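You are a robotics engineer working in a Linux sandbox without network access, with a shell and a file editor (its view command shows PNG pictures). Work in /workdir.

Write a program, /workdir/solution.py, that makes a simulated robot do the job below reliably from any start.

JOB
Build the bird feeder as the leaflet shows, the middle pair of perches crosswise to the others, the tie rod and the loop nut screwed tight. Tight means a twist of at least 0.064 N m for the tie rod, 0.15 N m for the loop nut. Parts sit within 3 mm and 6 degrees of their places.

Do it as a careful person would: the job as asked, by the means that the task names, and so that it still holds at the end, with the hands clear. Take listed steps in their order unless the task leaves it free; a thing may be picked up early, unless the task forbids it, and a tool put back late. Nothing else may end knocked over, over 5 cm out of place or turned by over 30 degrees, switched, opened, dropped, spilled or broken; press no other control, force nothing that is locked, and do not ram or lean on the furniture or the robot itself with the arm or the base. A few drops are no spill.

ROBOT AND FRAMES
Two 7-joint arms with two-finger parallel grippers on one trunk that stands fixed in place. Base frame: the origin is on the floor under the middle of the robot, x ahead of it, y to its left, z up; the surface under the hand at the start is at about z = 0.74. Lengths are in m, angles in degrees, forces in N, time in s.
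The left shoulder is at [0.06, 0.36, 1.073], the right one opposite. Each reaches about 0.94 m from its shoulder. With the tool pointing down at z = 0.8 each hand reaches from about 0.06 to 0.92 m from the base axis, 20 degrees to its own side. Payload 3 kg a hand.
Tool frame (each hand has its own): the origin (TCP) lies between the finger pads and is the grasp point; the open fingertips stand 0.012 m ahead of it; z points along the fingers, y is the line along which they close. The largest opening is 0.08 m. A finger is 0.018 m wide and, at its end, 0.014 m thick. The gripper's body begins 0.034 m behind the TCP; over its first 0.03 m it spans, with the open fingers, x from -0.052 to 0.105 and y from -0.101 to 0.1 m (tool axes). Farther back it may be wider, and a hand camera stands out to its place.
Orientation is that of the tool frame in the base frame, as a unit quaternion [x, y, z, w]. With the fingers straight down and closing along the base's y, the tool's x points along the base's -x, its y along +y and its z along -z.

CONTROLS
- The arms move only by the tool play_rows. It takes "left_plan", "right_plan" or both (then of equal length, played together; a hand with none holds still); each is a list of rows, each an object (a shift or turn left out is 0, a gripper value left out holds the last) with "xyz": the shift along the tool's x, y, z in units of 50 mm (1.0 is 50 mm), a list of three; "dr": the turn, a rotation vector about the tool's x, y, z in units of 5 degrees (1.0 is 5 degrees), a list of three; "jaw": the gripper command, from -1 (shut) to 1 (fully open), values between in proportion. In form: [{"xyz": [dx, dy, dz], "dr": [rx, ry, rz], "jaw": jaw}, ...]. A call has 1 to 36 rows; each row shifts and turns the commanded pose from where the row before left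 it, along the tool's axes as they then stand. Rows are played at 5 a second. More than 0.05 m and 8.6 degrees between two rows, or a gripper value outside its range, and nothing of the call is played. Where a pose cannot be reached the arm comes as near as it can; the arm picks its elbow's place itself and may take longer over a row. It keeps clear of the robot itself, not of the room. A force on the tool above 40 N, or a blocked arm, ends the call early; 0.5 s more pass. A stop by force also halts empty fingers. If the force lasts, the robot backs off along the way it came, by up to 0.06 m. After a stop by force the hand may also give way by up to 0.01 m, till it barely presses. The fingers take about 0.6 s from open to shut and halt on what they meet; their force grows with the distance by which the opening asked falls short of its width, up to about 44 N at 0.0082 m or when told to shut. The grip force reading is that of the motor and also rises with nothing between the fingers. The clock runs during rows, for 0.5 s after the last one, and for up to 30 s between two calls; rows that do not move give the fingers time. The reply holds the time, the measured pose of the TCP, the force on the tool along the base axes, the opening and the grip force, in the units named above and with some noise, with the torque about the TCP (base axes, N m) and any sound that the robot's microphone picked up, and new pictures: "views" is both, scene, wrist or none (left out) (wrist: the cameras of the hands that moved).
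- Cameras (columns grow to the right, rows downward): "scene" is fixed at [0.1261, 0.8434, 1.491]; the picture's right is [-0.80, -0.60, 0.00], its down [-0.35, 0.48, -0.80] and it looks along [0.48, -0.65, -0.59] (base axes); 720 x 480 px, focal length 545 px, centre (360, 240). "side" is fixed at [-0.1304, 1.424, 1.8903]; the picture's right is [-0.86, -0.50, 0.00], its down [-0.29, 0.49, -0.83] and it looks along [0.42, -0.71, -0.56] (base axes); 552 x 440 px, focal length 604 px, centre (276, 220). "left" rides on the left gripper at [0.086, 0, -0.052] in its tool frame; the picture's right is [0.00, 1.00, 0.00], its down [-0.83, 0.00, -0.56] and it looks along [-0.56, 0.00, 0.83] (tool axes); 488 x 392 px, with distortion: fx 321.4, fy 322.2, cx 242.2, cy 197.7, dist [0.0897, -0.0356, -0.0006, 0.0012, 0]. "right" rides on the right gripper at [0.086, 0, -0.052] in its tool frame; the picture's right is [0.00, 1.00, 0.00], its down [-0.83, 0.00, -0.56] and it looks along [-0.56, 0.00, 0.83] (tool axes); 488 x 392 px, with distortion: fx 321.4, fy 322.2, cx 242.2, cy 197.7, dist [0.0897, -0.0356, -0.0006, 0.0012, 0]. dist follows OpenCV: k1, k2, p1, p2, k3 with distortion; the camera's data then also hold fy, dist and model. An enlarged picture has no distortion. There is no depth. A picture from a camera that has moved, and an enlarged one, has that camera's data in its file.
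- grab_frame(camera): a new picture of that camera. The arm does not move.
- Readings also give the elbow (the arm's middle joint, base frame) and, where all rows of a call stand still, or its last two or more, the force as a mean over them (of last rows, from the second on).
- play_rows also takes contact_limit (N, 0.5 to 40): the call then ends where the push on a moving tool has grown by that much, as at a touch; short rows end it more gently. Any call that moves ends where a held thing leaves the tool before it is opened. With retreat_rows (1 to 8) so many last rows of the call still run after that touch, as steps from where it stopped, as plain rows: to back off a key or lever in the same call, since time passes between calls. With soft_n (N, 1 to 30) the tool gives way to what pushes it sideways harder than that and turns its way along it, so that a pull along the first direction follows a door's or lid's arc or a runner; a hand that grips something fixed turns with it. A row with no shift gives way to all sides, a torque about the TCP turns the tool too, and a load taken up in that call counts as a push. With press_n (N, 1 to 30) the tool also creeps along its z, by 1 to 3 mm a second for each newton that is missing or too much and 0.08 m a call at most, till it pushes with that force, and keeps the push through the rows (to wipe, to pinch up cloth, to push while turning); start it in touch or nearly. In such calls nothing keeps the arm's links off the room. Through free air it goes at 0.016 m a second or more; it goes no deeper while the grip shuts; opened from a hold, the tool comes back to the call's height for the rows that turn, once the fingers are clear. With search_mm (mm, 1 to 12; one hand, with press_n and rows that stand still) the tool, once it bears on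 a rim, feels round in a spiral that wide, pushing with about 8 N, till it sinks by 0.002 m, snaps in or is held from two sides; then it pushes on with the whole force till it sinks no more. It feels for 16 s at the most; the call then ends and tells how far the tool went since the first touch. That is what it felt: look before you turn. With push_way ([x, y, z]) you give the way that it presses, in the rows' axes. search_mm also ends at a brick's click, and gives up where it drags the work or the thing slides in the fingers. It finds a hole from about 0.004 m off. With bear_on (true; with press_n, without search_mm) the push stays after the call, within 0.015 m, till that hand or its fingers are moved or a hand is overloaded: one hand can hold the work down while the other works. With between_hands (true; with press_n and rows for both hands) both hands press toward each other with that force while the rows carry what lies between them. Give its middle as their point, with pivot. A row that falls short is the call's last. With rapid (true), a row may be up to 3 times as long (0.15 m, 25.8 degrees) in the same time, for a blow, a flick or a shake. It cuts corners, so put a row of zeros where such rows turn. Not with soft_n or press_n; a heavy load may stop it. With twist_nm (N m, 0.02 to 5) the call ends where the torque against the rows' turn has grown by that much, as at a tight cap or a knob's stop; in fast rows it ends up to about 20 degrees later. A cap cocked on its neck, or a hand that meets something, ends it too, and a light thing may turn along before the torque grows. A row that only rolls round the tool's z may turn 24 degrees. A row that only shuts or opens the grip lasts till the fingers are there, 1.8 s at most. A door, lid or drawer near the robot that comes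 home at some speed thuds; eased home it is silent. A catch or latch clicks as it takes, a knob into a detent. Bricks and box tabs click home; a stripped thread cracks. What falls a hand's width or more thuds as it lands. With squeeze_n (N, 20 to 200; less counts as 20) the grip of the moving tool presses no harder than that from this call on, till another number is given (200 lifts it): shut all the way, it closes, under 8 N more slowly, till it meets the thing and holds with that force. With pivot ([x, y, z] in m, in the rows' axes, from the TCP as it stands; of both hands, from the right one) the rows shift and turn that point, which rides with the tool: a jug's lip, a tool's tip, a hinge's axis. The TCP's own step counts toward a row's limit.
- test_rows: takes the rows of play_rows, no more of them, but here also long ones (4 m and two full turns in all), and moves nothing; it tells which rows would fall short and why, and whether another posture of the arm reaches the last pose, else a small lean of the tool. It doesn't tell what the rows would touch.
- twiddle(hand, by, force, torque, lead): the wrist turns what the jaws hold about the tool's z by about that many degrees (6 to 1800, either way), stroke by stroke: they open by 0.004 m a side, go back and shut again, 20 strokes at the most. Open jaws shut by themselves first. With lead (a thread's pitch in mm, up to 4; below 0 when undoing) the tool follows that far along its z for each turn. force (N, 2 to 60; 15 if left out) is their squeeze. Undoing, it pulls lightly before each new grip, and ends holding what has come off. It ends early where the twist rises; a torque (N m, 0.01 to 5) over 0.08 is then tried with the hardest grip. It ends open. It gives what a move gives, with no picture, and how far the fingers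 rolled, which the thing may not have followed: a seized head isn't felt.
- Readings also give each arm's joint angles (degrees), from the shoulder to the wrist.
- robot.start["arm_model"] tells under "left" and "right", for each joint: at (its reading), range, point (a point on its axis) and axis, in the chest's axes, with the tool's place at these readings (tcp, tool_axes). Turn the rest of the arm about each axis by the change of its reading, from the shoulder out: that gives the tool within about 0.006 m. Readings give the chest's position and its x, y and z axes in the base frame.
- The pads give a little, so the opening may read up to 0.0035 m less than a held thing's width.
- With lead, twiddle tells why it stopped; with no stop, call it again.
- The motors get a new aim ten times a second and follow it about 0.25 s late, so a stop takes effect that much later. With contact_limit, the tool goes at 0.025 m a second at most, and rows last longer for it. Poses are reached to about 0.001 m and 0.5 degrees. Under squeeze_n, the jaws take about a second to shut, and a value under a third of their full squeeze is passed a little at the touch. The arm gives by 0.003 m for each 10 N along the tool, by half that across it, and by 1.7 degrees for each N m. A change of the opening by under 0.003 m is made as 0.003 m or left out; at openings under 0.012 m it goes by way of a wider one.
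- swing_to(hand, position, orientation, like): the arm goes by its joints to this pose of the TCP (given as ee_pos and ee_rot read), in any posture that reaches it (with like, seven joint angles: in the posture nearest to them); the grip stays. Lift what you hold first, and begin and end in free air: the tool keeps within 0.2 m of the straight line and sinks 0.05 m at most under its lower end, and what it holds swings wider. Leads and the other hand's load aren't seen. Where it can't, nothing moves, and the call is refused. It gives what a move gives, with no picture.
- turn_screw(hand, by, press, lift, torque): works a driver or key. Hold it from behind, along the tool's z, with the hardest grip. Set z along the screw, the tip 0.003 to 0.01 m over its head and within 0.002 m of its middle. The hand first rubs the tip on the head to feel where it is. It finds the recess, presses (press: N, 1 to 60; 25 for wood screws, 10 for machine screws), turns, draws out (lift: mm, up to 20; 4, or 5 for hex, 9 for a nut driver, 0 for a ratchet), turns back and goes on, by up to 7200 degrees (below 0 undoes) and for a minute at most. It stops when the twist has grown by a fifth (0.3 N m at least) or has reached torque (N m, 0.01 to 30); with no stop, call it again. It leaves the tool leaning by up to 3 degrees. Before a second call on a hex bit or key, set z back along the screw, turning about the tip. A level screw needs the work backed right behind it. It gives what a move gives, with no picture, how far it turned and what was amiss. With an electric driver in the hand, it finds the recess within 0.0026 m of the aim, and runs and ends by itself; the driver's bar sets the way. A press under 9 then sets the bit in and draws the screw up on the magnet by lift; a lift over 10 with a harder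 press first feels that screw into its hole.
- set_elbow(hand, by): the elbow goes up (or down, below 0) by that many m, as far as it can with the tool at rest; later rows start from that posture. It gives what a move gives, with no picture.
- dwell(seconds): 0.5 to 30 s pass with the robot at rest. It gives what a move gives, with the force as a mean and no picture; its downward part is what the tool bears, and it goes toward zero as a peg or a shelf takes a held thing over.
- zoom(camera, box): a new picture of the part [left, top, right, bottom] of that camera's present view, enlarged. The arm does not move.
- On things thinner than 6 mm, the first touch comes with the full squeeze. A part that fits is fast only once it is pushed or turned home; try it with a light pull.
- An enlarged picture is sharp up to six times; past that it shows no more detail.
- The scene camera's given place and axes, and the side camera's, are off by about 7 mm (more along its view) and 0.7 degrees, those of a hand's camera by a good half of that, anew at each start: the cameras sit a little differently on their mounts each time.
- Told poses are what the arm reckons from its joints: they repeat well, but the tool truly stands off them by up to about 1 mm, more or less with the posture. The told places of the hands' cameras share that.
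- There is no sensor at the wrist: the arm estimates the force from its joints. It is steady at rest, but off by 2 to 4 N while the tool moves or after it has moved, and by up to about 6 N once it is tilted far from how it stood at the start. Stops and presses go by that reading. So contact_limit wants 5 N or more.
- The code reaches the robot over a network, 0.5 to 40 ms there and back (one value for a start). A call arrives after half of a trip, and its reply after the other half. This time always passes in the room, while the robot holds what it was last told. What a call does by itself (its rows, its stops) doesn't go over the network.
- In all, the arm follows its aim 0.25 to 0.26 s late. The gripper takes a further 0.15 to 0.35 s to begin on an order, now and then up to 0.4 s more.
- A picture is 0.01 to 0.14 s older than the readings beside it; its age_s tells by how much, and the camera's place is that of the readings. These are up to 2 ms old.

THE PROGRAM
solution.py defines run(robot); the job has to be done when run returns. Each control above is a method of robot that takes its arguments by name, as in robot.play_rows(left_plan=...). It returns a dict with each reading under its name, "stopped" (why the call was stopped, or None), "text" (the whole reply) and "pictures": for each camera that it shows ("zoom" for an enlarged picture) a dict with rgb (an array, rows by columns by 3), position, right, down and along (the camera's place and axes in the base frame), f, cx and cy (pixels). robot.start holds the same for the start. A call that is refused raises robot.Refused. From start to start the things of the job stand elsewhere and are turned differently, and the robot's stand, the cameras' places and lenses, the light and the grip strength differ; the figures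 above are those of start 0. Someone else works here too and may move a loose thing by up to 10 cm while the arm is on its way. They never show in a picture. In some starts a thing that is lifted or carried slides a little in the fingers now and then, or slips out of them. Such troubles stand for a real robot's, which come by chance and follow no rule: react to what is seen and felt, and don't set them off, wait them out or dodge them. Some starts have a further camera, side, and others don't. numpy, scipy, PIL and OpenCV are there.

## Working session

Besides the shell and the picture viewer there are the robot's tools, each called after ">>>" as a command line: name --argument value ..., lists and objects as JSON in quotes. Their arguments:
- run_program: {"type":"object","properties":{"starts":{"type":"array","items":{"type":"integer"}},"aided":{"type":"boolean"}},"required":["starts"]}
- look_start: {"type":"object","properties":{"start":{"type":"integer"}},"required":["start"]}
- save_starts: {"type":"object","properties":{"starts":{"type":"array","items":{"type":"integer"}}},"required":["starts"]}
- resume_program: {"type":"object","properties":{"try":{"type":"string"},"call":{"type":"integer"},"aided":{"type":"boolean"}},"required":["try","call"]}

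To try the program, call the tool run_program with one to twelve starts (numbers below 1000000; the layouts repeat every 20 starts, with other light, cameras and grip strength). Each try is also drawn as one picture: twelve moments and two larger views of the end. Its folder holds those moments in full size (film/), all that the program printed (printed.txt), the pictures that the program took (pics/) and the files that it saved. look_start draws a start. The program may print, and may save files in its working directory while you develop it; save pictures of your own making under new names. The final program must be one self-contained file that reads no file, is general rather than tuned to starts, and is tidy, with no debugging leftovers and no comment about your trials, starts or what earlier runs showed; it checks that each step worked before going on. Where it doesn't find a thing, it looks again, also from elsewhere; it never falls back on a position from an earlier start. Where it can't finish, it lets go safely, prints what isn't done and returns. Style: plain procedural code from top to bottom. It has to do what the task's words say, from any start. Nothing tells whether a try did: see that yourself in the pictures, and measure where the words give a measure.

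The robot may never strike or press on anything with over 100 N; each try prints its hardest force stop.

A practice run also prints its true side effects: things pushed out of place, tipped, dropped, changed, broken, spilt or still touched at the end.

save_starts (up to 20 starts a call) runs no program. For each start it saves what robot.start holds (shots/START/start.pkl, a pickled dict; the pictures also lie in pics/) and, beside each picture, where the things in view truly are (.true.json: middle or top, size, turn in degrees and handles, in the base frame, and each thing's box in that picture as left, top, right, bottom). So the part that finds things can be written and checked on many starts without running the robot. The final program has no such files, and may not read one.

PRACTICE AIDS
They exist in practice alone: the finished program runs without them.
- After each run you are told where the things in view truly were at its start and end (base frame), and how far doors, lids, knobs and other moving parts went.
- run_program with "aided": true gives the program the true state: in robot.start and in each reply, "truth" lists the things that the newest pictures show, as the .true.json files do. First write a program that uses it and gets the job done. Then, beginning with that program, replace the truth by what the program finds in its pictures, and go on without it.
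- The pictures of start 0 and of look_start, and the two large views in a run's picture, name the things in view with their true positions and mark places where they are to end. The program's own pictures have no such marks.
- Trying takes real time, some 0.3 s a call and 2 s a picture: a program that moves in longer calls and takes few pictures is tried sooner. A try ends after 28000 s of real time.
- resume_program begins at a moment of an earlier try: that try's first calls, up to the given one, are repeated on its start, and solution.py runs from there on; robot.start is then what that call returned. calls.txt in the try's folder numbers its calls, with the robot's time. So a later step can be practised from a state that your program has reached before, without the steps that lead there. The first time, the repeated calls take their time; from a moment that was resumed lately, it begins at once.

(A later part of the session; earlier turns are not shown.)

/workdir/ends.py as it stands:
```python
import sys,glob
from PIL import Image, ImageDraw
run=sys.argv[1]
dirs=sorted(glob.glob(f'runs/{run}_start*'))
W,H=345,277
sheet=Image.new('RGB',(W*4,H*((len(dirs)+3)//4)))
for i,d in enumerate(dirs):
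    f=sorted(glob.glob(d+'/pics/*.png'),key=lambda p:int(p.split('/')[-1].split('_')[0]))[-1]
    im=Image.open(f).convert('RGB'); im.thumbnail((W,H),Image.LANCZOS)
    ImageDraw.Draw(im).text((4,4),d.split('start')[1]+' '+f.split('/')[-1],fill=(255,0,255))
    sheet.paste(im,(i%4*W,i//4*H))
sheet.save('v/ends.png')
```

View /workdir/v/ends.png

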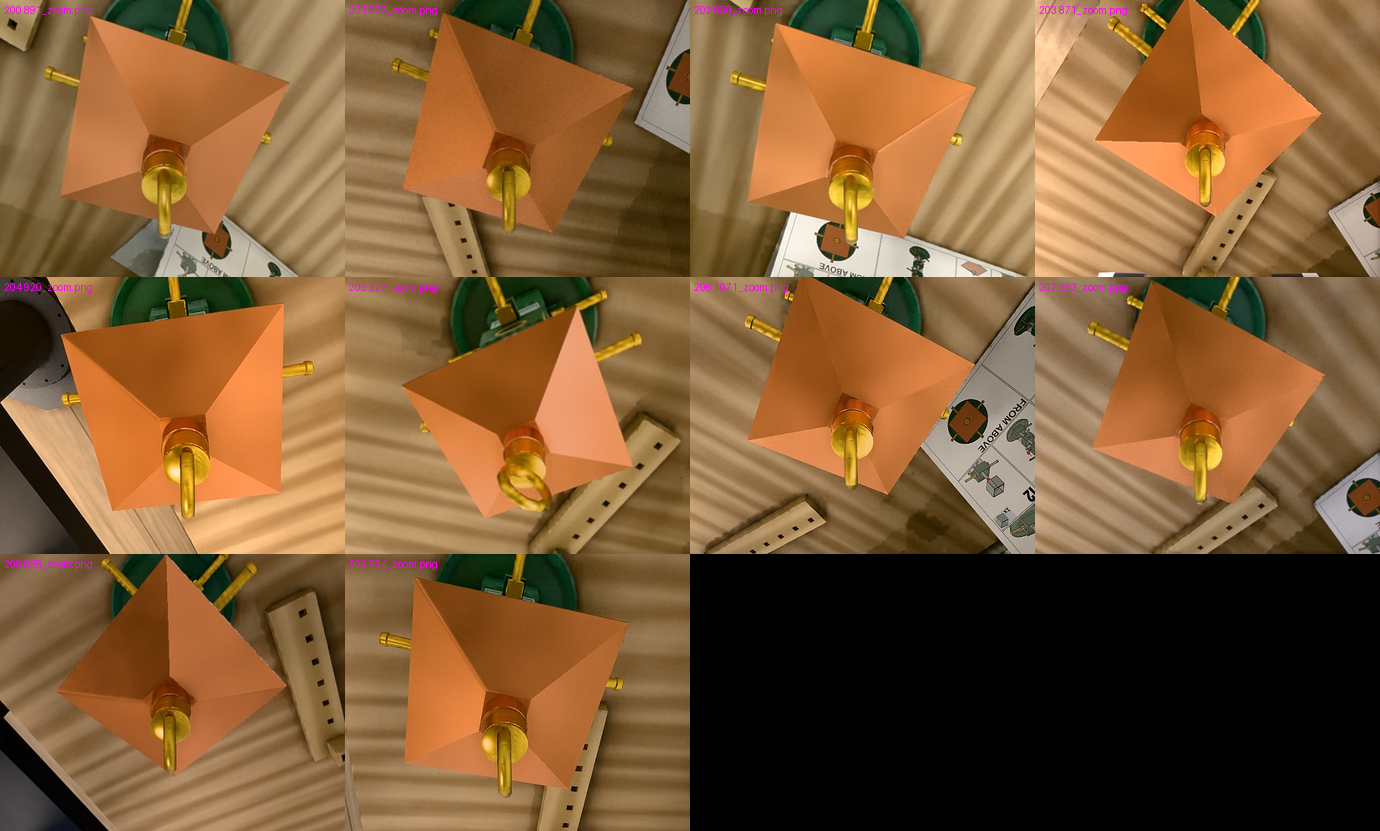

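>>> run_program --starts '[210,211,212,213,214,215,216,217,218,219]'

```text
start 210: the program ran to its end; ended at 1366 s after 871 calls; force stops 0; side effects: none; picture: runs/039_start210/film.png
truly, at the start (base frame, m): feeder dish middle [0.49, 0.061, 0.75], turned -2.0 degrees; seed cone middle [0.495, 0.337, 0.754], turned -92.0 degrees; port block middle [0.63, 0.315, 0.759], turned 71.0 degrees; perch middle [0.624, -0.005, 0.746], turned 156.0 degrees; perch middle [0.707, -0.125, 0.761], turned -177.0 degrees; seed tube middle [0.618, 0.492, 0.765], turned 63.0 degrees; port block middle [0.499, 0.431, 0.759], turned 91.0 degrees; perch middle [0.745, -0.164, 0.757], turned -141.0 degrees; perch middle [0.703, -0.218, 0.761], turned -164.0 degrees; seed tube middle [0.482, 0.25, 0.765], turned 156.0 degrees; port block middle [0.72, 0.15, 0.759], turned -175.0 degrees; perch middle [0.713, -0.252, 0.761], turned -164.0 degrees; perch middle [0.723, -0.287, 0.761], turned -164.0 degrees; seed tube middle [0.743, 0.352, 0.765], turned -158.0 degrees; feeder roof middle [0.542, -0.209, 0.76], turned -165.0 degrees; tie rod middle [0.758, -0.325, 0.888], turned -74.0 degrees
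truly, at the end (base frame, m): feeder dish middle [0.492, 0.064, 0.75], turned 31.0 degrees; seed cone middle [0.492, 0.065, 0.774], turned 111.0 degrees; port block middle [0.492, 0.065, 0.93], turned 30.0 degrees; perch middle [0.545, 0.095, 0.921], turned 30.0 degrees; perch middle [0.462, 0.117, 0.843], turned 120.0 degrees; seed tube middle [0.492, 0.064, 0.969], turned 30.0 degrees; port block middle [0.492, 0.064, 0.852], turned -60.0 degrees; perch middle [0.522, 0.012, 0.843], turned -60.0 degrees; perch middle [0.545, 0.096, 0.765], turned 31.0 degrees; seed tube middle [0.492, 0.064, 0.813], turned -60.0 degrees; port block middle [0.492, 0.064, 0.774], turned -149.0 degrees; perch middle [0.44, 0.033, 0.765], turned -149.0 degrees; perch middle [0.44, 0.034, 0.921], turned -150.0 degrees; seed tube middle [0.492, 0.065, 0.891], turned 120.0 degrees; feeder roof middle [0.492, 0.064, 1.009], turned 119.0 degrees; tie rod middle [0.492, 0.064, 0.896], turned -178.0 degrees
Fitting the cone: the fingers have missed the cone.
Fitting the tube: the tie rod isn't where it was seen.
The feeder is built.

start 211: the program ran to its end; ended at 1470 s after 937 calls; force stops 0; side effects: none; picture: runs/039_start211/film.png
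truly, at the start (base frame, m): feeder dish middle [0.392, 0.119, 0.75], turned 83.0 degrees; seed cone middle [0.288, 0.567, 0.754], turned -43.0 degrees; port block middle [0.225, 0.253, 0.759], turned -103.0 degrees; perch middle [0.514, 0.213, 0.746], turned 148.0 degrees; perch middle [0.607, 0.03, 0.746], turned -26.0 degrees; seed tube middle [0.387, 0.42, 0.765], turned 129.0 degrees; port block middle [0.397, 0.285, 0.759], turned -5.0 degrees; perch middle [0.488, -0.097, 0.761], turned -180.0 degrees; perch middle [0.488, -0.133, 0.761], turned -180.0 degrees; seed tube middle [0.517, 0.299, 0.765], turned 171.0 degrees; port block middle [0.511, 0.462, 0.759], turned 114.0 degrees; perch middle [0.488, -0.169, 0.761], turned -180.0 degrees; perch middle [0.488, -0.205, 0.761], turned -180.0 degrees; seed tube middle [0.242, 0.397, 0.765], turned 44.0 degrees; feeder roof middle [0.317, -0.096, 0.76], turned -119.0 degrees; tie rod middle [0.51, -0.252, 0.888], turned -90.0 degrees
truly, at the end (base frame, m): feeder dish middle [0.395, 0.125, 0.75], turned -52.0 degrees; seed cone middle [0.395, 0.125, 0.774], turned -124.0 degrees; port block middle [0.395, 0.125, 0.774], turned -142.0 degrees; perch middle [0.444, 0.16, 0.921], turned 36.0 degrees; perch middle [0.347, 0.088, 0.765], turned -142.0 degrees; seed tube middle [0.395, 0.124, 0.813], turned -143.0 degrees; port block middle [0.395, 0.125, 0.93], turned 36.0 degrees; perch middle [0.358, 0.173, 0.843], turned 127.0 degrees; perch middle [0.443, 0.162, 0.765], turned 38.0 degrees; seed tube middle [0.395, 0.124, 0.891], turned -144.0 degrees; port block middle [0.395, 0.124, 0.852], turned 127.0 degrees; perch middle [0.432, 0.076, 0.843], turned -53.0 degrees; perch middle [0.345, 0.089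, 0.921], turned -144.0 degrees; seed tube middle [0.394, 0.125, 0.969], turned -144.0 degrees; feeder roof middle [0.394, 0.125, 1.009], turned 36.0 degrees; tie rod middle [0.395, 0.125, 0.896], turned -23.0 degrees
Fitting the perch: the perch doesn't go into its seat.
Fitting the perch: the perch can't be fitted as it was held.
Fitting the block: the block has met something on its way down.
Watching from elsewhere: the left arm finds no clear way
Fitting the nut: the nut has slipped out of the fingers.
The feeder is built.

start 212: the program ran to its end; ended at 1261 s after 812 calls; force stops 0; side effects: none; picture: runs/039_start212/film.png
truly, at the start (base frame, m): feeder dish middle [0.413, 0.015, 0.75], turned -87.0 degrees; seed cone middle [0.406, 0.487, 0.754], turned 72.0 degrees; port block middle [0.368, 0.276, 0.759], turned 81.0 degrees; perch middle [0.603, 0.195, 0.746], turned 3.0 degrees; perch middle [0.637, -0.032, 0.761], turned 157.0 degrees; seed tube middle [0.345, 0.397, 0.765], turned -140.0 degrees; port block middle [0.498, 0.192, 0.759], turned 89.0 degrees; perch middle [0.623, -0.065, 0.761], turned 157.0 degrees; perch middle [0.609, -0.098, 0.761], turned 157.0 degrees; seed tube middle [0.579, 0.393, 0.765], turned 23.0 degrees; port block middle [0.68, 0.102, 0.759], turned -98.0 degrees; perch middle [0.595, -0.131, 0.761], turned 157.0 degrees; perch middle [0.58, -0.164, 0.761], turned 157.0 degrees; seed tube middle [0.608, 0.285, 0.765], turned -8.0 degrees; feeder roof middle [0.407, -0.209, 0.76], turned 5.0 degrees; tie rod middle [0.582, -0.216, 0.888], turned -113.0 degrees
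truly, at the end (base frame, m): feeder dish middle [0.417, 0.009, 0.75], turned -72.0 degrees; seed cone middle [0.416, 0.01, 0.774], turned 137.0 degrees; port block middle [0.417, 0.01, 0.852], turned 107.0 degrees; perch middle [0.476, 0.029, 0.921], turned 17.0 degrees; perch middle [0.359, -0.009, 0.765], turned -162.0 degrees; seed tube middle [0.417, 0.01, 0.969], turned -163.0 degrees; port block middle [0.418, 0.011, 0.93], turned 17.0 degrees; perch middle [0.475, 0.028, 0.765], turned 18.0 degrees; perch middle [0.359, -0.007, 0.921], turned -163.0 degrees; seed tube middle [0.417, 0.01, 0.813], turned -72.0 degrees; port block middle [0.417, 0.009, 0.774], turned 18.0 degrees; perch middle [0.399, 0.068, 0.843], turned 107.0 degrees; perch middle [0.436, -0.048, 0.843], turned -73.0 degrees; seed tube middle [0.418, 0.011, 0.891], turned -73.0 degrees; feeder roof middle [0.417, 0.01, 1.009], turned -73.0 degrees; tie rod middle [0.417, 0.009, 0.896], turned 78.0 degrees
The feeder is built.

start 213: the program ran to its end; ended at 1489 s after 905 calls; force stops 0; side effects: none; picture: runs/039_start213/film.png
truly, at the start (base frame, m): feeder dish middle [0.508, -0.05, 0.75], turned -100.0 degrees; seed cone middle [0.572, 0.119, 0.754], turned -52.0 degrees; port block middle [0.341, 0.034, 0.759], turned -84.0 degrees; perch middle [0.646, -0.068, 0.746], turned -64.0 degrees; perch middle [0.743, -0.273, 0.746], turned -70.0 degrees; seed tube middle [0.646, 0.132, 0.765], turned -165.0 degrees; port block middle [0.476, 0.184, 0.759], turned -77.0 degrees; perch middle [0.588, -0.294, 0.761], turned 175.0 degrees; perch middle [0.585, -0.33, 0.761], turned 175.0 degrees; seed tube middle [0.344, 0.408, 0.765], turned -94.0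 degrees; port block middle [0.518, 0.305, 0.759], turned -166.0 degrees; perch middle [0.582, -0.366, 0.761], turned 175.0 degrees; perch middle [0.579, -0.402, 0.761], turned 175.0 degrees; seed tube middle [0.374, 0.151, 0.765], turned -113.0 degrees; feeder roof middle [0.442, -0.267, 0.76], turned 142.0 degrees; tie rod middle [0.598, -0.45, 0.888], turned -95.0 degrees
truly, at the end (base frame, m): feeder dish middle [0.506, -0.054, 0.75], turned -26.0 degrees; seed cone middle [0.506, -0.054, 0.774], turned -1.0 degrees; port block middle [0.507, -0.056, 0.93], turned -27.0 degrees; perch middle [0.561, -0.082, 0.765], turned -27.0 degrees; perch middle [0.452, -0.028, 0.765], turned 153.0 degrees; seed tube middle [0.507, -0.055, 0.813], turned -27.0 degrees; port block middle [0.506, -0.056, 0.852], turned 63.0 degrees; perch middle [0.561, -0.083, 0.921], turned -27.0 degrees; perch middle [0.534, -0.001, 0.843], turned 63.0 degrees; seed tube middle [0.507, -0.055, 0.969], turned -117.0 degrees; port block middle [0.506, -0.055, 0.774], turned -27.0 degrees; perch middle [0.479, -0.11, 0.843], turned -117.0 degrees; perch middle [0.453, -0.028, 0.921], turned 153.0 degrees; seed tube middle [0.507, -0.055, 0.891], turned 153.0 degrees; feeder roof middle [0.507, -0.055, 1.009], turned 153.0 degrees; tie rod middle [0.506, -0.054, 0.896], turned 137.0 degrees
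Fitting the cone: the fingers have missed the cone.
Fitting the perch: the perch has moved in the fingers, and leaves the arm no room.
Fitting the perch: the perch has moved in the fingers, and leaves the arm no room.
Fitting the perch: the perch can't be fitted as it was held.
Fitting the tube: the tube has slipped out of the fingers.
The feeder is built.

start 214: the program ran to its end; ended at 1386 s after 875 calls; force stops 0; side effects: none; picture: runs/039_start214/film.png
truly, at the start (base frame, m): feeder dish middle [0.411, 0.108, 0.75], turned -90.0 degrees; seed cone middle [0.459, 0.414, 0.754], turned 23.0 degrees; port block middle [0.228, 0.089, 0.759], turned -67.0 degrees; perch middle [0.448, -0.018, 0.746], turned -158.0 degrees; perch middle [0.484, -0.134, 0.761], turned -172.0 degrees; seed tube middle [0.34, 0.417, 0.765], turned 127.0 degrees; port block middle [0.399, 0.267, 0.759], turned -115.0 degrees; perch middle [0.489, -0.17, 0.761], turned -172.0 degrees; perch middle [0.494, -0.206, 0.761], turned -172.0 degrees; seed tube middle [0.299, 0.276, 0.765], turned -51.0 degrees; port block middle [0.368, 0.572, 0.759], turned 119.0 degrees; perch middle [0.499, -0.241, 0.761], turned -172.0 degrees; perch middle [0.504, -0.277, 0.761], turned -172.0 degrees; seed tube middle [0.617, 0.424, 0.765], turned -155.0 degrees; feeder roof middle [0.315, -0.104, 0.76], turned 30.0 degrees; tie rod middle [0.533, -0.32, 0.888], turned -82.0 degrees
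truly, at the end (base frame, m): feeder dish middle [0.415, 0.111, 0.75], turned 116.0 degrees; seed cone middle [0.415, 0.111, 0.774], turned 131.0 degrees; port block middle [0.414, 0.11, 0.93], turned -64.0 degrees; perch middle [0.388, 0.165, 0.921], turned 116.0 degrees; perch middle [0.388, 0.165, 0.765], turned 116.0 degrees; seed tube middle [0.414, 0.11, 0.891], turned 116.0 degrees; port block middle [0.414, 0.11, 0.774], turned 116.0 degrees; perch middle [0.441, 0.055, 0.765], turned -64.0 degrees; perch middle [0.44, 0.055, 0.921], turned -64.0 degrees; seed tube middle [0.415, 0.11, 0.969], turned -65.0 degrees; port block middle [0.414, 0.11, 0.852], turned 25.0 degrees; perch middle [0.469, 0.136, 0.843], turned 25.0 degrees; perch middle [0.359, 0.083, 0.843], turned -155.0 degrees; seed tube middle [0.414, 0.11, 0.813], turned 26.0 degrees; feeder roof middle [0.415, 0.11, 1.009], turned 115.0 degrees; tie rod middle [0.415, 0.111, 0.896], turned -33.0 degrees
Watching from elsewhere: the left arm finds no clear way
The feeder is built.

start 215: the program ran to its end; ended at 1349 s after 829 calls; force stops 0; side effects: none; picture: runs/039_start215/film.png
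truly, at the start (base frame, m): feeder dish middle [0.609, 0.019, 0.75], turned 86.0 degrees; seed cone middle [0.698, 0.275, 0.754], turned -3.0 degrees; port block middle [0.43, -0.129, 0.759], turned -47.0 degrees; perch middle [0.392, 0.042, 0.746], turned 60.0 degrees; perch middle [0.793, -0.085, 0.746], turned -88.0 degrees; seed tube middle [0.409, 0.556, 0.765], turned 115.0 degrees; port block middle [0.395, 0.295, 0.759], turned 111.0 degrees; perch middle [0.538, -0.215, 0.746], turned 123.0 degrees; perch middle [0.629, -0.228, 0.761], turned 174.0 degrees; seed tube middle [0.541, 0.156, 0.765], turned 43.0 degrees; port block middle [0.632, 0.476, 0.759], turned 16.0 degrees; perch middle [0.625, -0.264, 0.761], turned 174.0 degrees; perch middle [0.723, -0.392, 0.746], turned 113.0 degrees; seed tube middle [0.659, 0.146, 0.765], turned -94.0 degrees; feeder roof middle [0.426, -0.292, 0.76], turned 60.0 degrees; tie rod middle [0.638, -0.349, 0.888], turned -96.0 degrees
truly, at the end (base frame, m): feeder dish middle [0.611, 0.019, 0.75], turned -68.0 degrees; seed cone middle [0.611, 0.019, 0.774], turned -11.0 degrees; port block middle [0.611, 0.02, 0.93], turned 111.0 degrees; perch middle [0.634, -0.038, 0.765], turned -68.0 degrees; perch middle [0.588, 0.075, 0.765], turned 112.0 degrees; port block middle [0.611, 0.02, 0.852], turned 22.0 degrees; perch middle [0.633, -0.037, 0.921], turned -69.0 degrees; perch middle [0.667, 0.042, 0.843], turned 22.0 degrees; seed tube middle [0.611, 0.019, 0.891], turned -69.0 degrees; port block middle [0.611, 0.019, 0.774], turned -68.0 degrees; perch middle [0.588, 0.076, 0.921], turned 111.0 degrees; perch middle [0.554, -0.003, 0.843], turned -158.0 degrees; seed tube middle [0.611, 0.019, 0.813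], turned 111.0 degrees; feeder roof middle [0.611, 0.019, 1.009], turned 21.0 degrees; tie rod middle [0.612, 0.019, 0.896], turned -38.0 degrees; loop nut middle [0.612, 0.019, 1.053], turned 26.0 degrees
Fitting the block: the block has slipped out of the fingers.
The feeder is built.

start 216: the program ran to its end; ended at 1316 s after 801 calls; force stops 0; side effects: none; picture: runs/039_start216/film.png
truly, at the start (base frame, m): feeder dish middle [0.618, 0.103, 0.75], turned -92.0 degrees; seed cone middle [0.493, 0.46, 0.754], turned 15.0 degrees; port block middle [0.461, 0.082, 0.759], turned 144.0 degrees; perch middle [0.809, 0.006, 0.746], turned 36.0 degrees; perch middle [0.63, -0.11, 0.761], turned 170.0 degrees; seed tube middle [0.533, 0.567, 0.765], turned -25.0 degrees; port block middle [0.527, 0.246, 0.759], turned 19.0 degrees; perch middle [0.624, -0.146, 0.761], turned 170.0 degrees; perch middle [0.618, -0.181, 0.761], turned 170.0 degrees; seed tube middle [0.642, 0.514, 0.765], turned 109.0 degrees; port block middle [0.463, 0.378, 0.759], turned -12.0 degrees; perch middle [0.612, -0.217, 0.761], turned 170.0 degrees; perch middle [0.606, -0.252, 0.761], turned 170.0 degrees; seed tube middle [0.613, 0.36, 0.765], turned -1.0 degrees; feeder roof middle [0.475, -0.106, 0.76], turned 114.0 degrees; tie rod middle [0.62, -0.302, 0.888], turned -100.0 degrees
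truly, at the end (base frame, m): feeder dish middle [0.621, 0.108, 0.75], turned 45.0 degrees; seed cone middle [0.622, 0.108, 0.774], turned 49.0 degrees; port block middle [0.622, 0.108, 0.774], turned -45.0 degrees; perch middle [0.579, 0.152, 0.92], turned 133.0 degrees; perch middle [0.579, 0.151, 0.765], turned 135.0 degrees; seed tube middle [0.621, 0.108, 0.813], turned -46.0 degrees; port block middle [0.621, 0.107, 0.852], turned 44.0 degrees; perch middle [0.664, 0.064, 0.765], turned -45.0 degrees; perch middle [0.665, 0.149, 0.843], turned 44.0 degrees; seed tube middle [0.621, 0.107, 0.89], turned 44.0 degrees; port block middle [0.621, 0.108, 0.929], turned -47.0 degrees; perch middle [0.577, 0.065, 0.843], turned -136.0 degrees; perch middle [0.663, 0.064, 0.921], turned -47.0 degrees; seed tube middle [0.621, 0.108, 0.968], turned -47.0 degrees; feeder roof middle [0.621, 0.108, 1.008], turned 134.0 degrees; tie rod middle [0.621, 0.108, 0.896], turned -136.0 degrees
The feeder is built.

start 217: the program ran to its end; ended at 1321 s after 829 calls; force stops 0; side effects: none; picture: runs/039_start217/film.png
truly, at the start (base frame, m): feeder dish middle [0.421, -0.109, 0.75], turned -177.0 degrees; seed cone middle [0.397, 0.386, 0.754], turned 115.0 degrees; port block middle [0.343, 0.273, 0.759], turned 72.0 degrees; perch middle [0.564, -0.006, 0.746], turned -17.0 degrees; perch middle [0.669, -0.072, 0.761], turned -155.0 degrees; seed tube middle [0.439, 0.177, 0.765], turned -101.0 degrees; port block middle [0.4, 0.081, 0.759], turned -177.0 degrees; perch middle [0.684, -0.105, 0.761], turned -155.0 degrees; perch middle [0.7, -0.137, 0.761], turned -155.0 degrees; seed tube middle [0.653, 0.269, 0.765], turned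 2.0 degrees; port block middle [0.623, 0.145, 0.759], turned -111.0 degrees; perch middle [0.715, -0.17, 0.761], turned -155.0 degrees; perch middle [0.731, -0.203, 0.761], turned -155.0 degrees; seed tube middle [0.659, 0.43, 0.765], turned 110.0 degrees; feeder roof middle [0.402, -0.307, 0.76], turned -178.0 degrees; tie rod middle [0.771, -0.235, 0.888], turned -65.0 degrees
truly, at the end (base frame, m): feeder dish middle [0.425, -0.105, 0.75], turned -33.0 degrees; seed cone middle [0.425, -0.105, 0.774], turned -84.0 degrees; port block middle [0.425, -0.105, 0.774], turned -33.0 degrees; perch middle [0.475, -0.139, 0.921], turned -35.0 degrees; perch middle [0.476, -0.138, 0.765], turned -33.0 degrees; seed tube middle [0.424, -0.104, 0.969], turned 145.0 degrees; port block middle [0.425, -0.104, 0.93], turned 145.0 degrees; perch middle [0.374, -0.072, 0.765], turned 147.0 degrees; perch middle [0.391, -0.155, 0.843], turned -124.0 degrees; seed tube middle [0.425, -0.104, 0.891], turned 146.0 degrees; port block middle [0.425, -0.104, 0.852], turned 56.0 degrees; perch middle [0.459, -0.054, 0.843], turned 56.0 degrees; perch middle [0.375, -0.07, 0.921], turned 145.0 degrees; seed tube middle [0.425, -0.105, 0.813], turned -34.0 degrees; feeder roof middle [0.424, -0.105, 1.009], turned 55.0 degrees; tie rod middle [0.425, -0.105, 0.896], turned -93.0 degrees
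Fitting the block: the fingers have missed the block.
The feeder is built.

start 218: the program ran to its end; ended at 1446 s after 887 calls; force stops 0; side effects: none; picture: runs/039_start218/film.png
truly, at the start (base frame, m): feeder dish middle [0.511, 0.068, 0.75], turned -87.0 degrees; seed cone middle [0.63, 0.46, 0.754], turned 48.0 degrees; port block middle [0.368, 0.003, 0.759], turned -97.0 degrees; perch middle [0.672, -0.053, 0.746], turned 19.0 degrees; perch middle [0.55, -0.129, 0.75], turned -174.0 degrees; seed tube middle [0.401, 0.493, 0.765], turned -127.0 degrees; port block middle [0.367, 0.188, 0.759], turned 113.0 degrees; perch middle [0.622, -0.206, 0.761], turned -179.0 degrees; perch middle [0.622, -0.242, 0.761], turned -179.0 degrees; seed tube middle [0.537, 0.45, 0.765], turned -6.0 degrees; port block middle [0.489, 0.24, 0.759], turned 168.0 degrees; perch middle [0.469, -0.241, 0.746], turned -175.0 degrees; perch middle [0.554, -0.297, 0.746], turned 107.0 degrees; seed tube middle [0.468, 0.35, 0.765], turned -140.0 degrees; feeder roof middle [0.364, -0.144, 0.76], turned 178.0 degrees; tie rod middle [0.647, -0.361, 0.888], turned -89.0 degrees
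truly, at the end (base frame, m): feeder dish middle [0.516, 0.085, 0.75], turned 83.0 degrees; seed cone middle [0.516, 0.085, 0.774], turned 101.0 degrees; port block middle [0.517, 0.085, 0.774], turned 83.0 degrees; perch middle [0.511, 0.024, 0.921], turned -96.0 degrees; perch middle [0.524, 0.145, 0.921], turned 84.0 degrees; seed tube middle [0.517, 0.085, 0.969], turned 174.0 degrees; port block middle [0.517, 0.084, 0.93], turned 84.0 degrees; perch middle [0.509, 0.024, 0.765], turned -97.0 degrees; perch middle [0.524, 0.145, 0.765], turned 83.0 degrees; seed tube middle [0.517, 0.084, 0.813], turned -97.0 degrees; port block middle [0.517, 0.085, 0.852], turned 173.0 degrees; perch middle [0.457, 0.092, 0.843], turned 173.0 degrees; perch middle [0.578, 0.078, 0.843], turned -7.0 degrees; seed tube middle [0.517, 0.085, 0.891], turned 174.0 degrees; feeder roof middle [0.516, 0.085, 1.009], turned 84.0 degrees; tie rod middle [0.516, 0.085, 0.896], turned -35.0 degrees
Fitting the rod: the fingers have missed the rod.
Fitting the rod: the rod doesn't get tight.
Fitting the rod: the rod doesn't get tight.
Fitting the perch: the perch can't be fitted as it was held.
Watching from elsewhere: the left arm finds no clear way
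The feeder is built.

start 219: the program ran to its end; ended at 1409 s after 884 calls; force stops 0; side effects: none; picture: runs/039_start219/film.png
truly, at the start (base frame, m): feeder dish middle [0.401, 0.18, 0.75], turned -85.0 degrees; seed cone middle [0.593, 0.454, 0.754], turned -11.0 degrees; port block middle [0.475, 0.498, 0.759], turned -131.0 degrees; perch middle [0.334, 0.059, 0.746], turned 87.0 degrees; perch middle [0.449, -0.004, 0.746], turned 86.0 degrees; seed tube middle [0.674, 0.422, 0.765], turned 90.0 degrees; port block middle [0.507, 0.349, 0.759], turned -26.0 degrees; perch middle [0.653, -0.036, 0.761], turned -180.0 degrees; perch middle [0.653, -0.072, 0.761], turned -180.0 degrees; seed tube middle [0.581, 0.553, 0.765], turned -137.0 degrees; port block middle [0.625, 0.147, 0.759], turned -46.0 degrees; perch middle [0.653, -0.108, 0.761], turned -180.0 degrees; perch middle [0.653, -0.144, 0.761], turned -180.0 degrees; seed tube middle [0.388, 0.615, 0.765], turned -151.0 degrees; feeder roof middle [0.409, -0.34, 0.76], turned -9.0 degrees; tie rod middle [0.676, -0.19, 0.888], turned -90.0 degrees
truly, at the end (base frame, m): feeder dish middle [0.407, 0.187, 0.75], turned 88.0 degrees; seed cone middle [0.407, 0.187, 0.774], turned 111.0 degrees; port block middle [0.407, 0.188, 0.93], turned 178.0 degrees; perch middle [0.468, 0.185, 0.921], turned -2.0 degrees; perch middle [0.41, 0.249, 0.843], turned 88.0 degrees; seed tube middle [0.407, 0.188, 0.969], turned 88.0 degrees; port block middle [0.408, 0.188, 0.852], turned -92.0 degrees; perch middle [0.346, 0.189, 0.765], turned 179.0 degrees; perch middle [0.468, 0.185, 0.765], turned -1.0 degrees; seed tube middle [0.408, 0.188, 0.813], turned 88.0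 degrees; port block middle [0.407, 0.187, 0.774], turned 179.0 degrees; perch middle [0.407, 0.127, 0.843], turned -92.0 degrees; perch middle [0.346, 0.189, 0.921], turned 178.0 degrees; seed tube middle [0.408, 0.188, 0.891], turned 178.0 degrees; feeder roof middle [0.407, 0.187, 1.009], turned 178.0 degrees; tie rod middle [0.407, 0.187, 0.896], turned -62.0 degrees
Watching from elsewhere: the left arm finds no clear way
The feeder is built.
```

```bash
cd /workdir && python3 ends.py 039; grep -n twiddle runs/039_start218/calls.txt; sed -n 20,190p runs/039_start218/calls.txt | tr '\n' ';'; echo; ls runs/039_start218/pics | grep png | head -50 | tr '\n' ' '
```

```text
122:122 256.5 s twiddle
146:146 312.5 s twiddle
171:171 368.6 s twiddle
20 40.7 s zoom;21 42.5 s swing_to;22 42.5 s zoom;23 44.4 s swing_to;24 44.4 s zoom;25 46.5 s swing_to;26 48.3 s swing_to;27 48.3 s zoom;28 51.1 s swing_to;29 54.0 s swing_to;30 54.0 s zoom;31 57.3 s swing_to;32 59.7 s swing_to;33 62.9 s swing_to;34 62.9 s zoom;35 65.6 s swing_to;36 65.6 s zoom;37 68.9 s swing_to;38 68.9 s zoom;39 70.7 s swing_to;40 70.7 s zoom;41 72.8 s swing_to;42 72.8 s zoom;43 89.3 s play_rows;44 91.5 s swing_to;45 93.5 s swing_to;46 93.6 s zoom;47 95.0 s play_rows;48 97.7 s play_rows;49 98.4 s play_rows;50 100.1 s play_rows;51 102.8 s play_rows;52 102.8 s zoom;53 105.8 s swing_to;54 108.2 s swing_to;55 110.4 s play_rows;56 110.4 s zoom;57 110.4 s zoom;58 111.6 s play_rows;59 112.5 s play_rows;60 113.2 s play_rows;61 114.1 s play_rows;62 114.8 s play_rows;63 115.8 s play_rows;64 117.2 s play_rows;65 118.3 s play_rows;66 119.0 s play_rows;67 119.9 s play_rows;68 119.9 s zoom;69 120.0 s zoom;70 121.4 s play_rows;71 122.3 s play_rows;72 123.0 s play_rows;73 123.9 s play_rows;74 124.6 s play_rows;75 125.3 s play_rows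;76 126.2 s play_rows;77 127.1 s play_rows;78 128.4 s play_rows;79 129.6 s play_rows;80 130.3 s play_rows;81 137.8 s play_rows;82 138.6 s play_rows;83 139.3 s play_rows;84 140.0 s play_rows;85 140.7 s play_rows;86 140.7 s zoom;87 141.8 s play_rows;88 143.0 s play_rows;89 143.7 s play_rows;90 144.4 s play_rows;91 147.3 s play_rows;92 149.0 s play_rows;93 149.7 s play_rows;94 153.4 s play_rows;95 154.1 s play_rows;96 155.5 s play_rows;97 156.2 s play_rows;98 156.9 s play_rows;99 157.6 s play_rows;100 160.7 s play_rows;101 162.7 s play_rows;102 163.8 s play_rows;103 166.3 s play_rows;104 168.8 s swing_to;105 171.3 s swing_to;106 173.0 s swing_to;107 173.0 s zoom;108 177.2 s swing_to;109 177.2 s zoom;110 179.3 s play_rows;111 182.4 s swing_to;112 185.4 s swing_to;113 185.4 s zoom;114 186.9 s play_rows;115 189.4 s play_rows;116 190.2 s play_rows;117 191.7 s play_rows;118 192.4 s play_rows;119 196.1 s play_rows;120 196.8 s play_rows;121 197.9 s play_rows;122 256.5 s twiddle;123 257.2 s play_rows;124 258.5 s play_rows;125 259.2 s play_rows;126 261.1 s play_rows;127 261.9 s play_rows;128 261.9 s zoom;129 265.0 s play_rows;130 267.3 s play_rows;131 268.0 s play_rows;132 268.0 s zoom;133 269.5 s play_rows;134 271.2 s play_rows;135 272.9 s play_rows;136 274.3 s swing_to;137 274.3 s zoom;138 278.6 s swing_to;139 278.6 s zoom;140 281.9 s swing_to;141 285.1 s swing_to;142 287.5 s swing_to;143 287.5 s zoom;144 289.2 s play_rows;145 291.7 s play_rows;146 312.5 s twiddle;147 313.2 s play_rows;148 314.5 s play_rows;149 315.2 s play_rows;150 317.1 s play_rows;151 317.8 s play_rows;152 317.8 s zoom;153 321.0 s play_rows;154 323.3 s play_rows;155 324.0 s play_rows;156 324.0 s zoom;157 325.5 s play_rows;158 327.1 s play_rows;159 328.8 s play_rows;160 332.1 s swing_to;161 334.4 s swing_to;162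 334.4 s zoom;163 339.6 s swing_to;164 339.6 s zoom;165 342.5 s swing_to;166 345.8 s swing_to;167 348.2 s swing_to;168 348.3 s zoom;169 349.9 s play_rows;170 352.4 s play_rows;171 368.6 s twiddle;172 369.9 s play_rows;173 370.6 s play_rows;174 371.7 s play_rows;175 371.7 s zoom;176 375.0 s play_rows;177 377.3 s play_rows;178 378.0 s play_rows;179 378.0 s zoom;180 379.5 s play_rows;181 381.2 s play_rows;182 382.9 s play_rows;183 382.9 s zoom;184 387.0 s swing_to;185 389.3 s swing_to;186 390.6 s play_rows;187 390.6 s zoom;188 393.4 s play_rows;189 395.5 s swing_to;190 395.5 s zoom;
000_left.png 000_right.png 000_scene.png 000_side.png 003_zoom.png 005_zoom.png 008_zoom.png 010_zoom.png 014_zoom.png 016_zoom.png 018_zoom.png 021_zoom.png 024_zoom.png 026_zoom.png 028_zoom.png 032_zoom.png 036_zoom.png 041_zoom.png 044_zoom.png 046_zoom.png 049_zoom.png 051_zoom.png 056_zoom.png 064_zoom.png 069_zoom.png 070_zoom.png 083_zoom.png 084_zoom.png 103_zoom.png 128_zoom.png 130_zoom.png 135_zoom.png 152_zoom.png 156_zoom.png 162_zoom.png 164_zoom.png 169_zoom.png 179_zoom.png 183_zoom.png 190_zoom.png 192_zoom.png 196_zoom.png 205_zoom.png 209_zoom.png 213_zoom.png 218_zoom.png 221_zoom.png 227_zoom.png 232_zoom.png 233_zoom.png # NOTES (kept across context compaction)
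```

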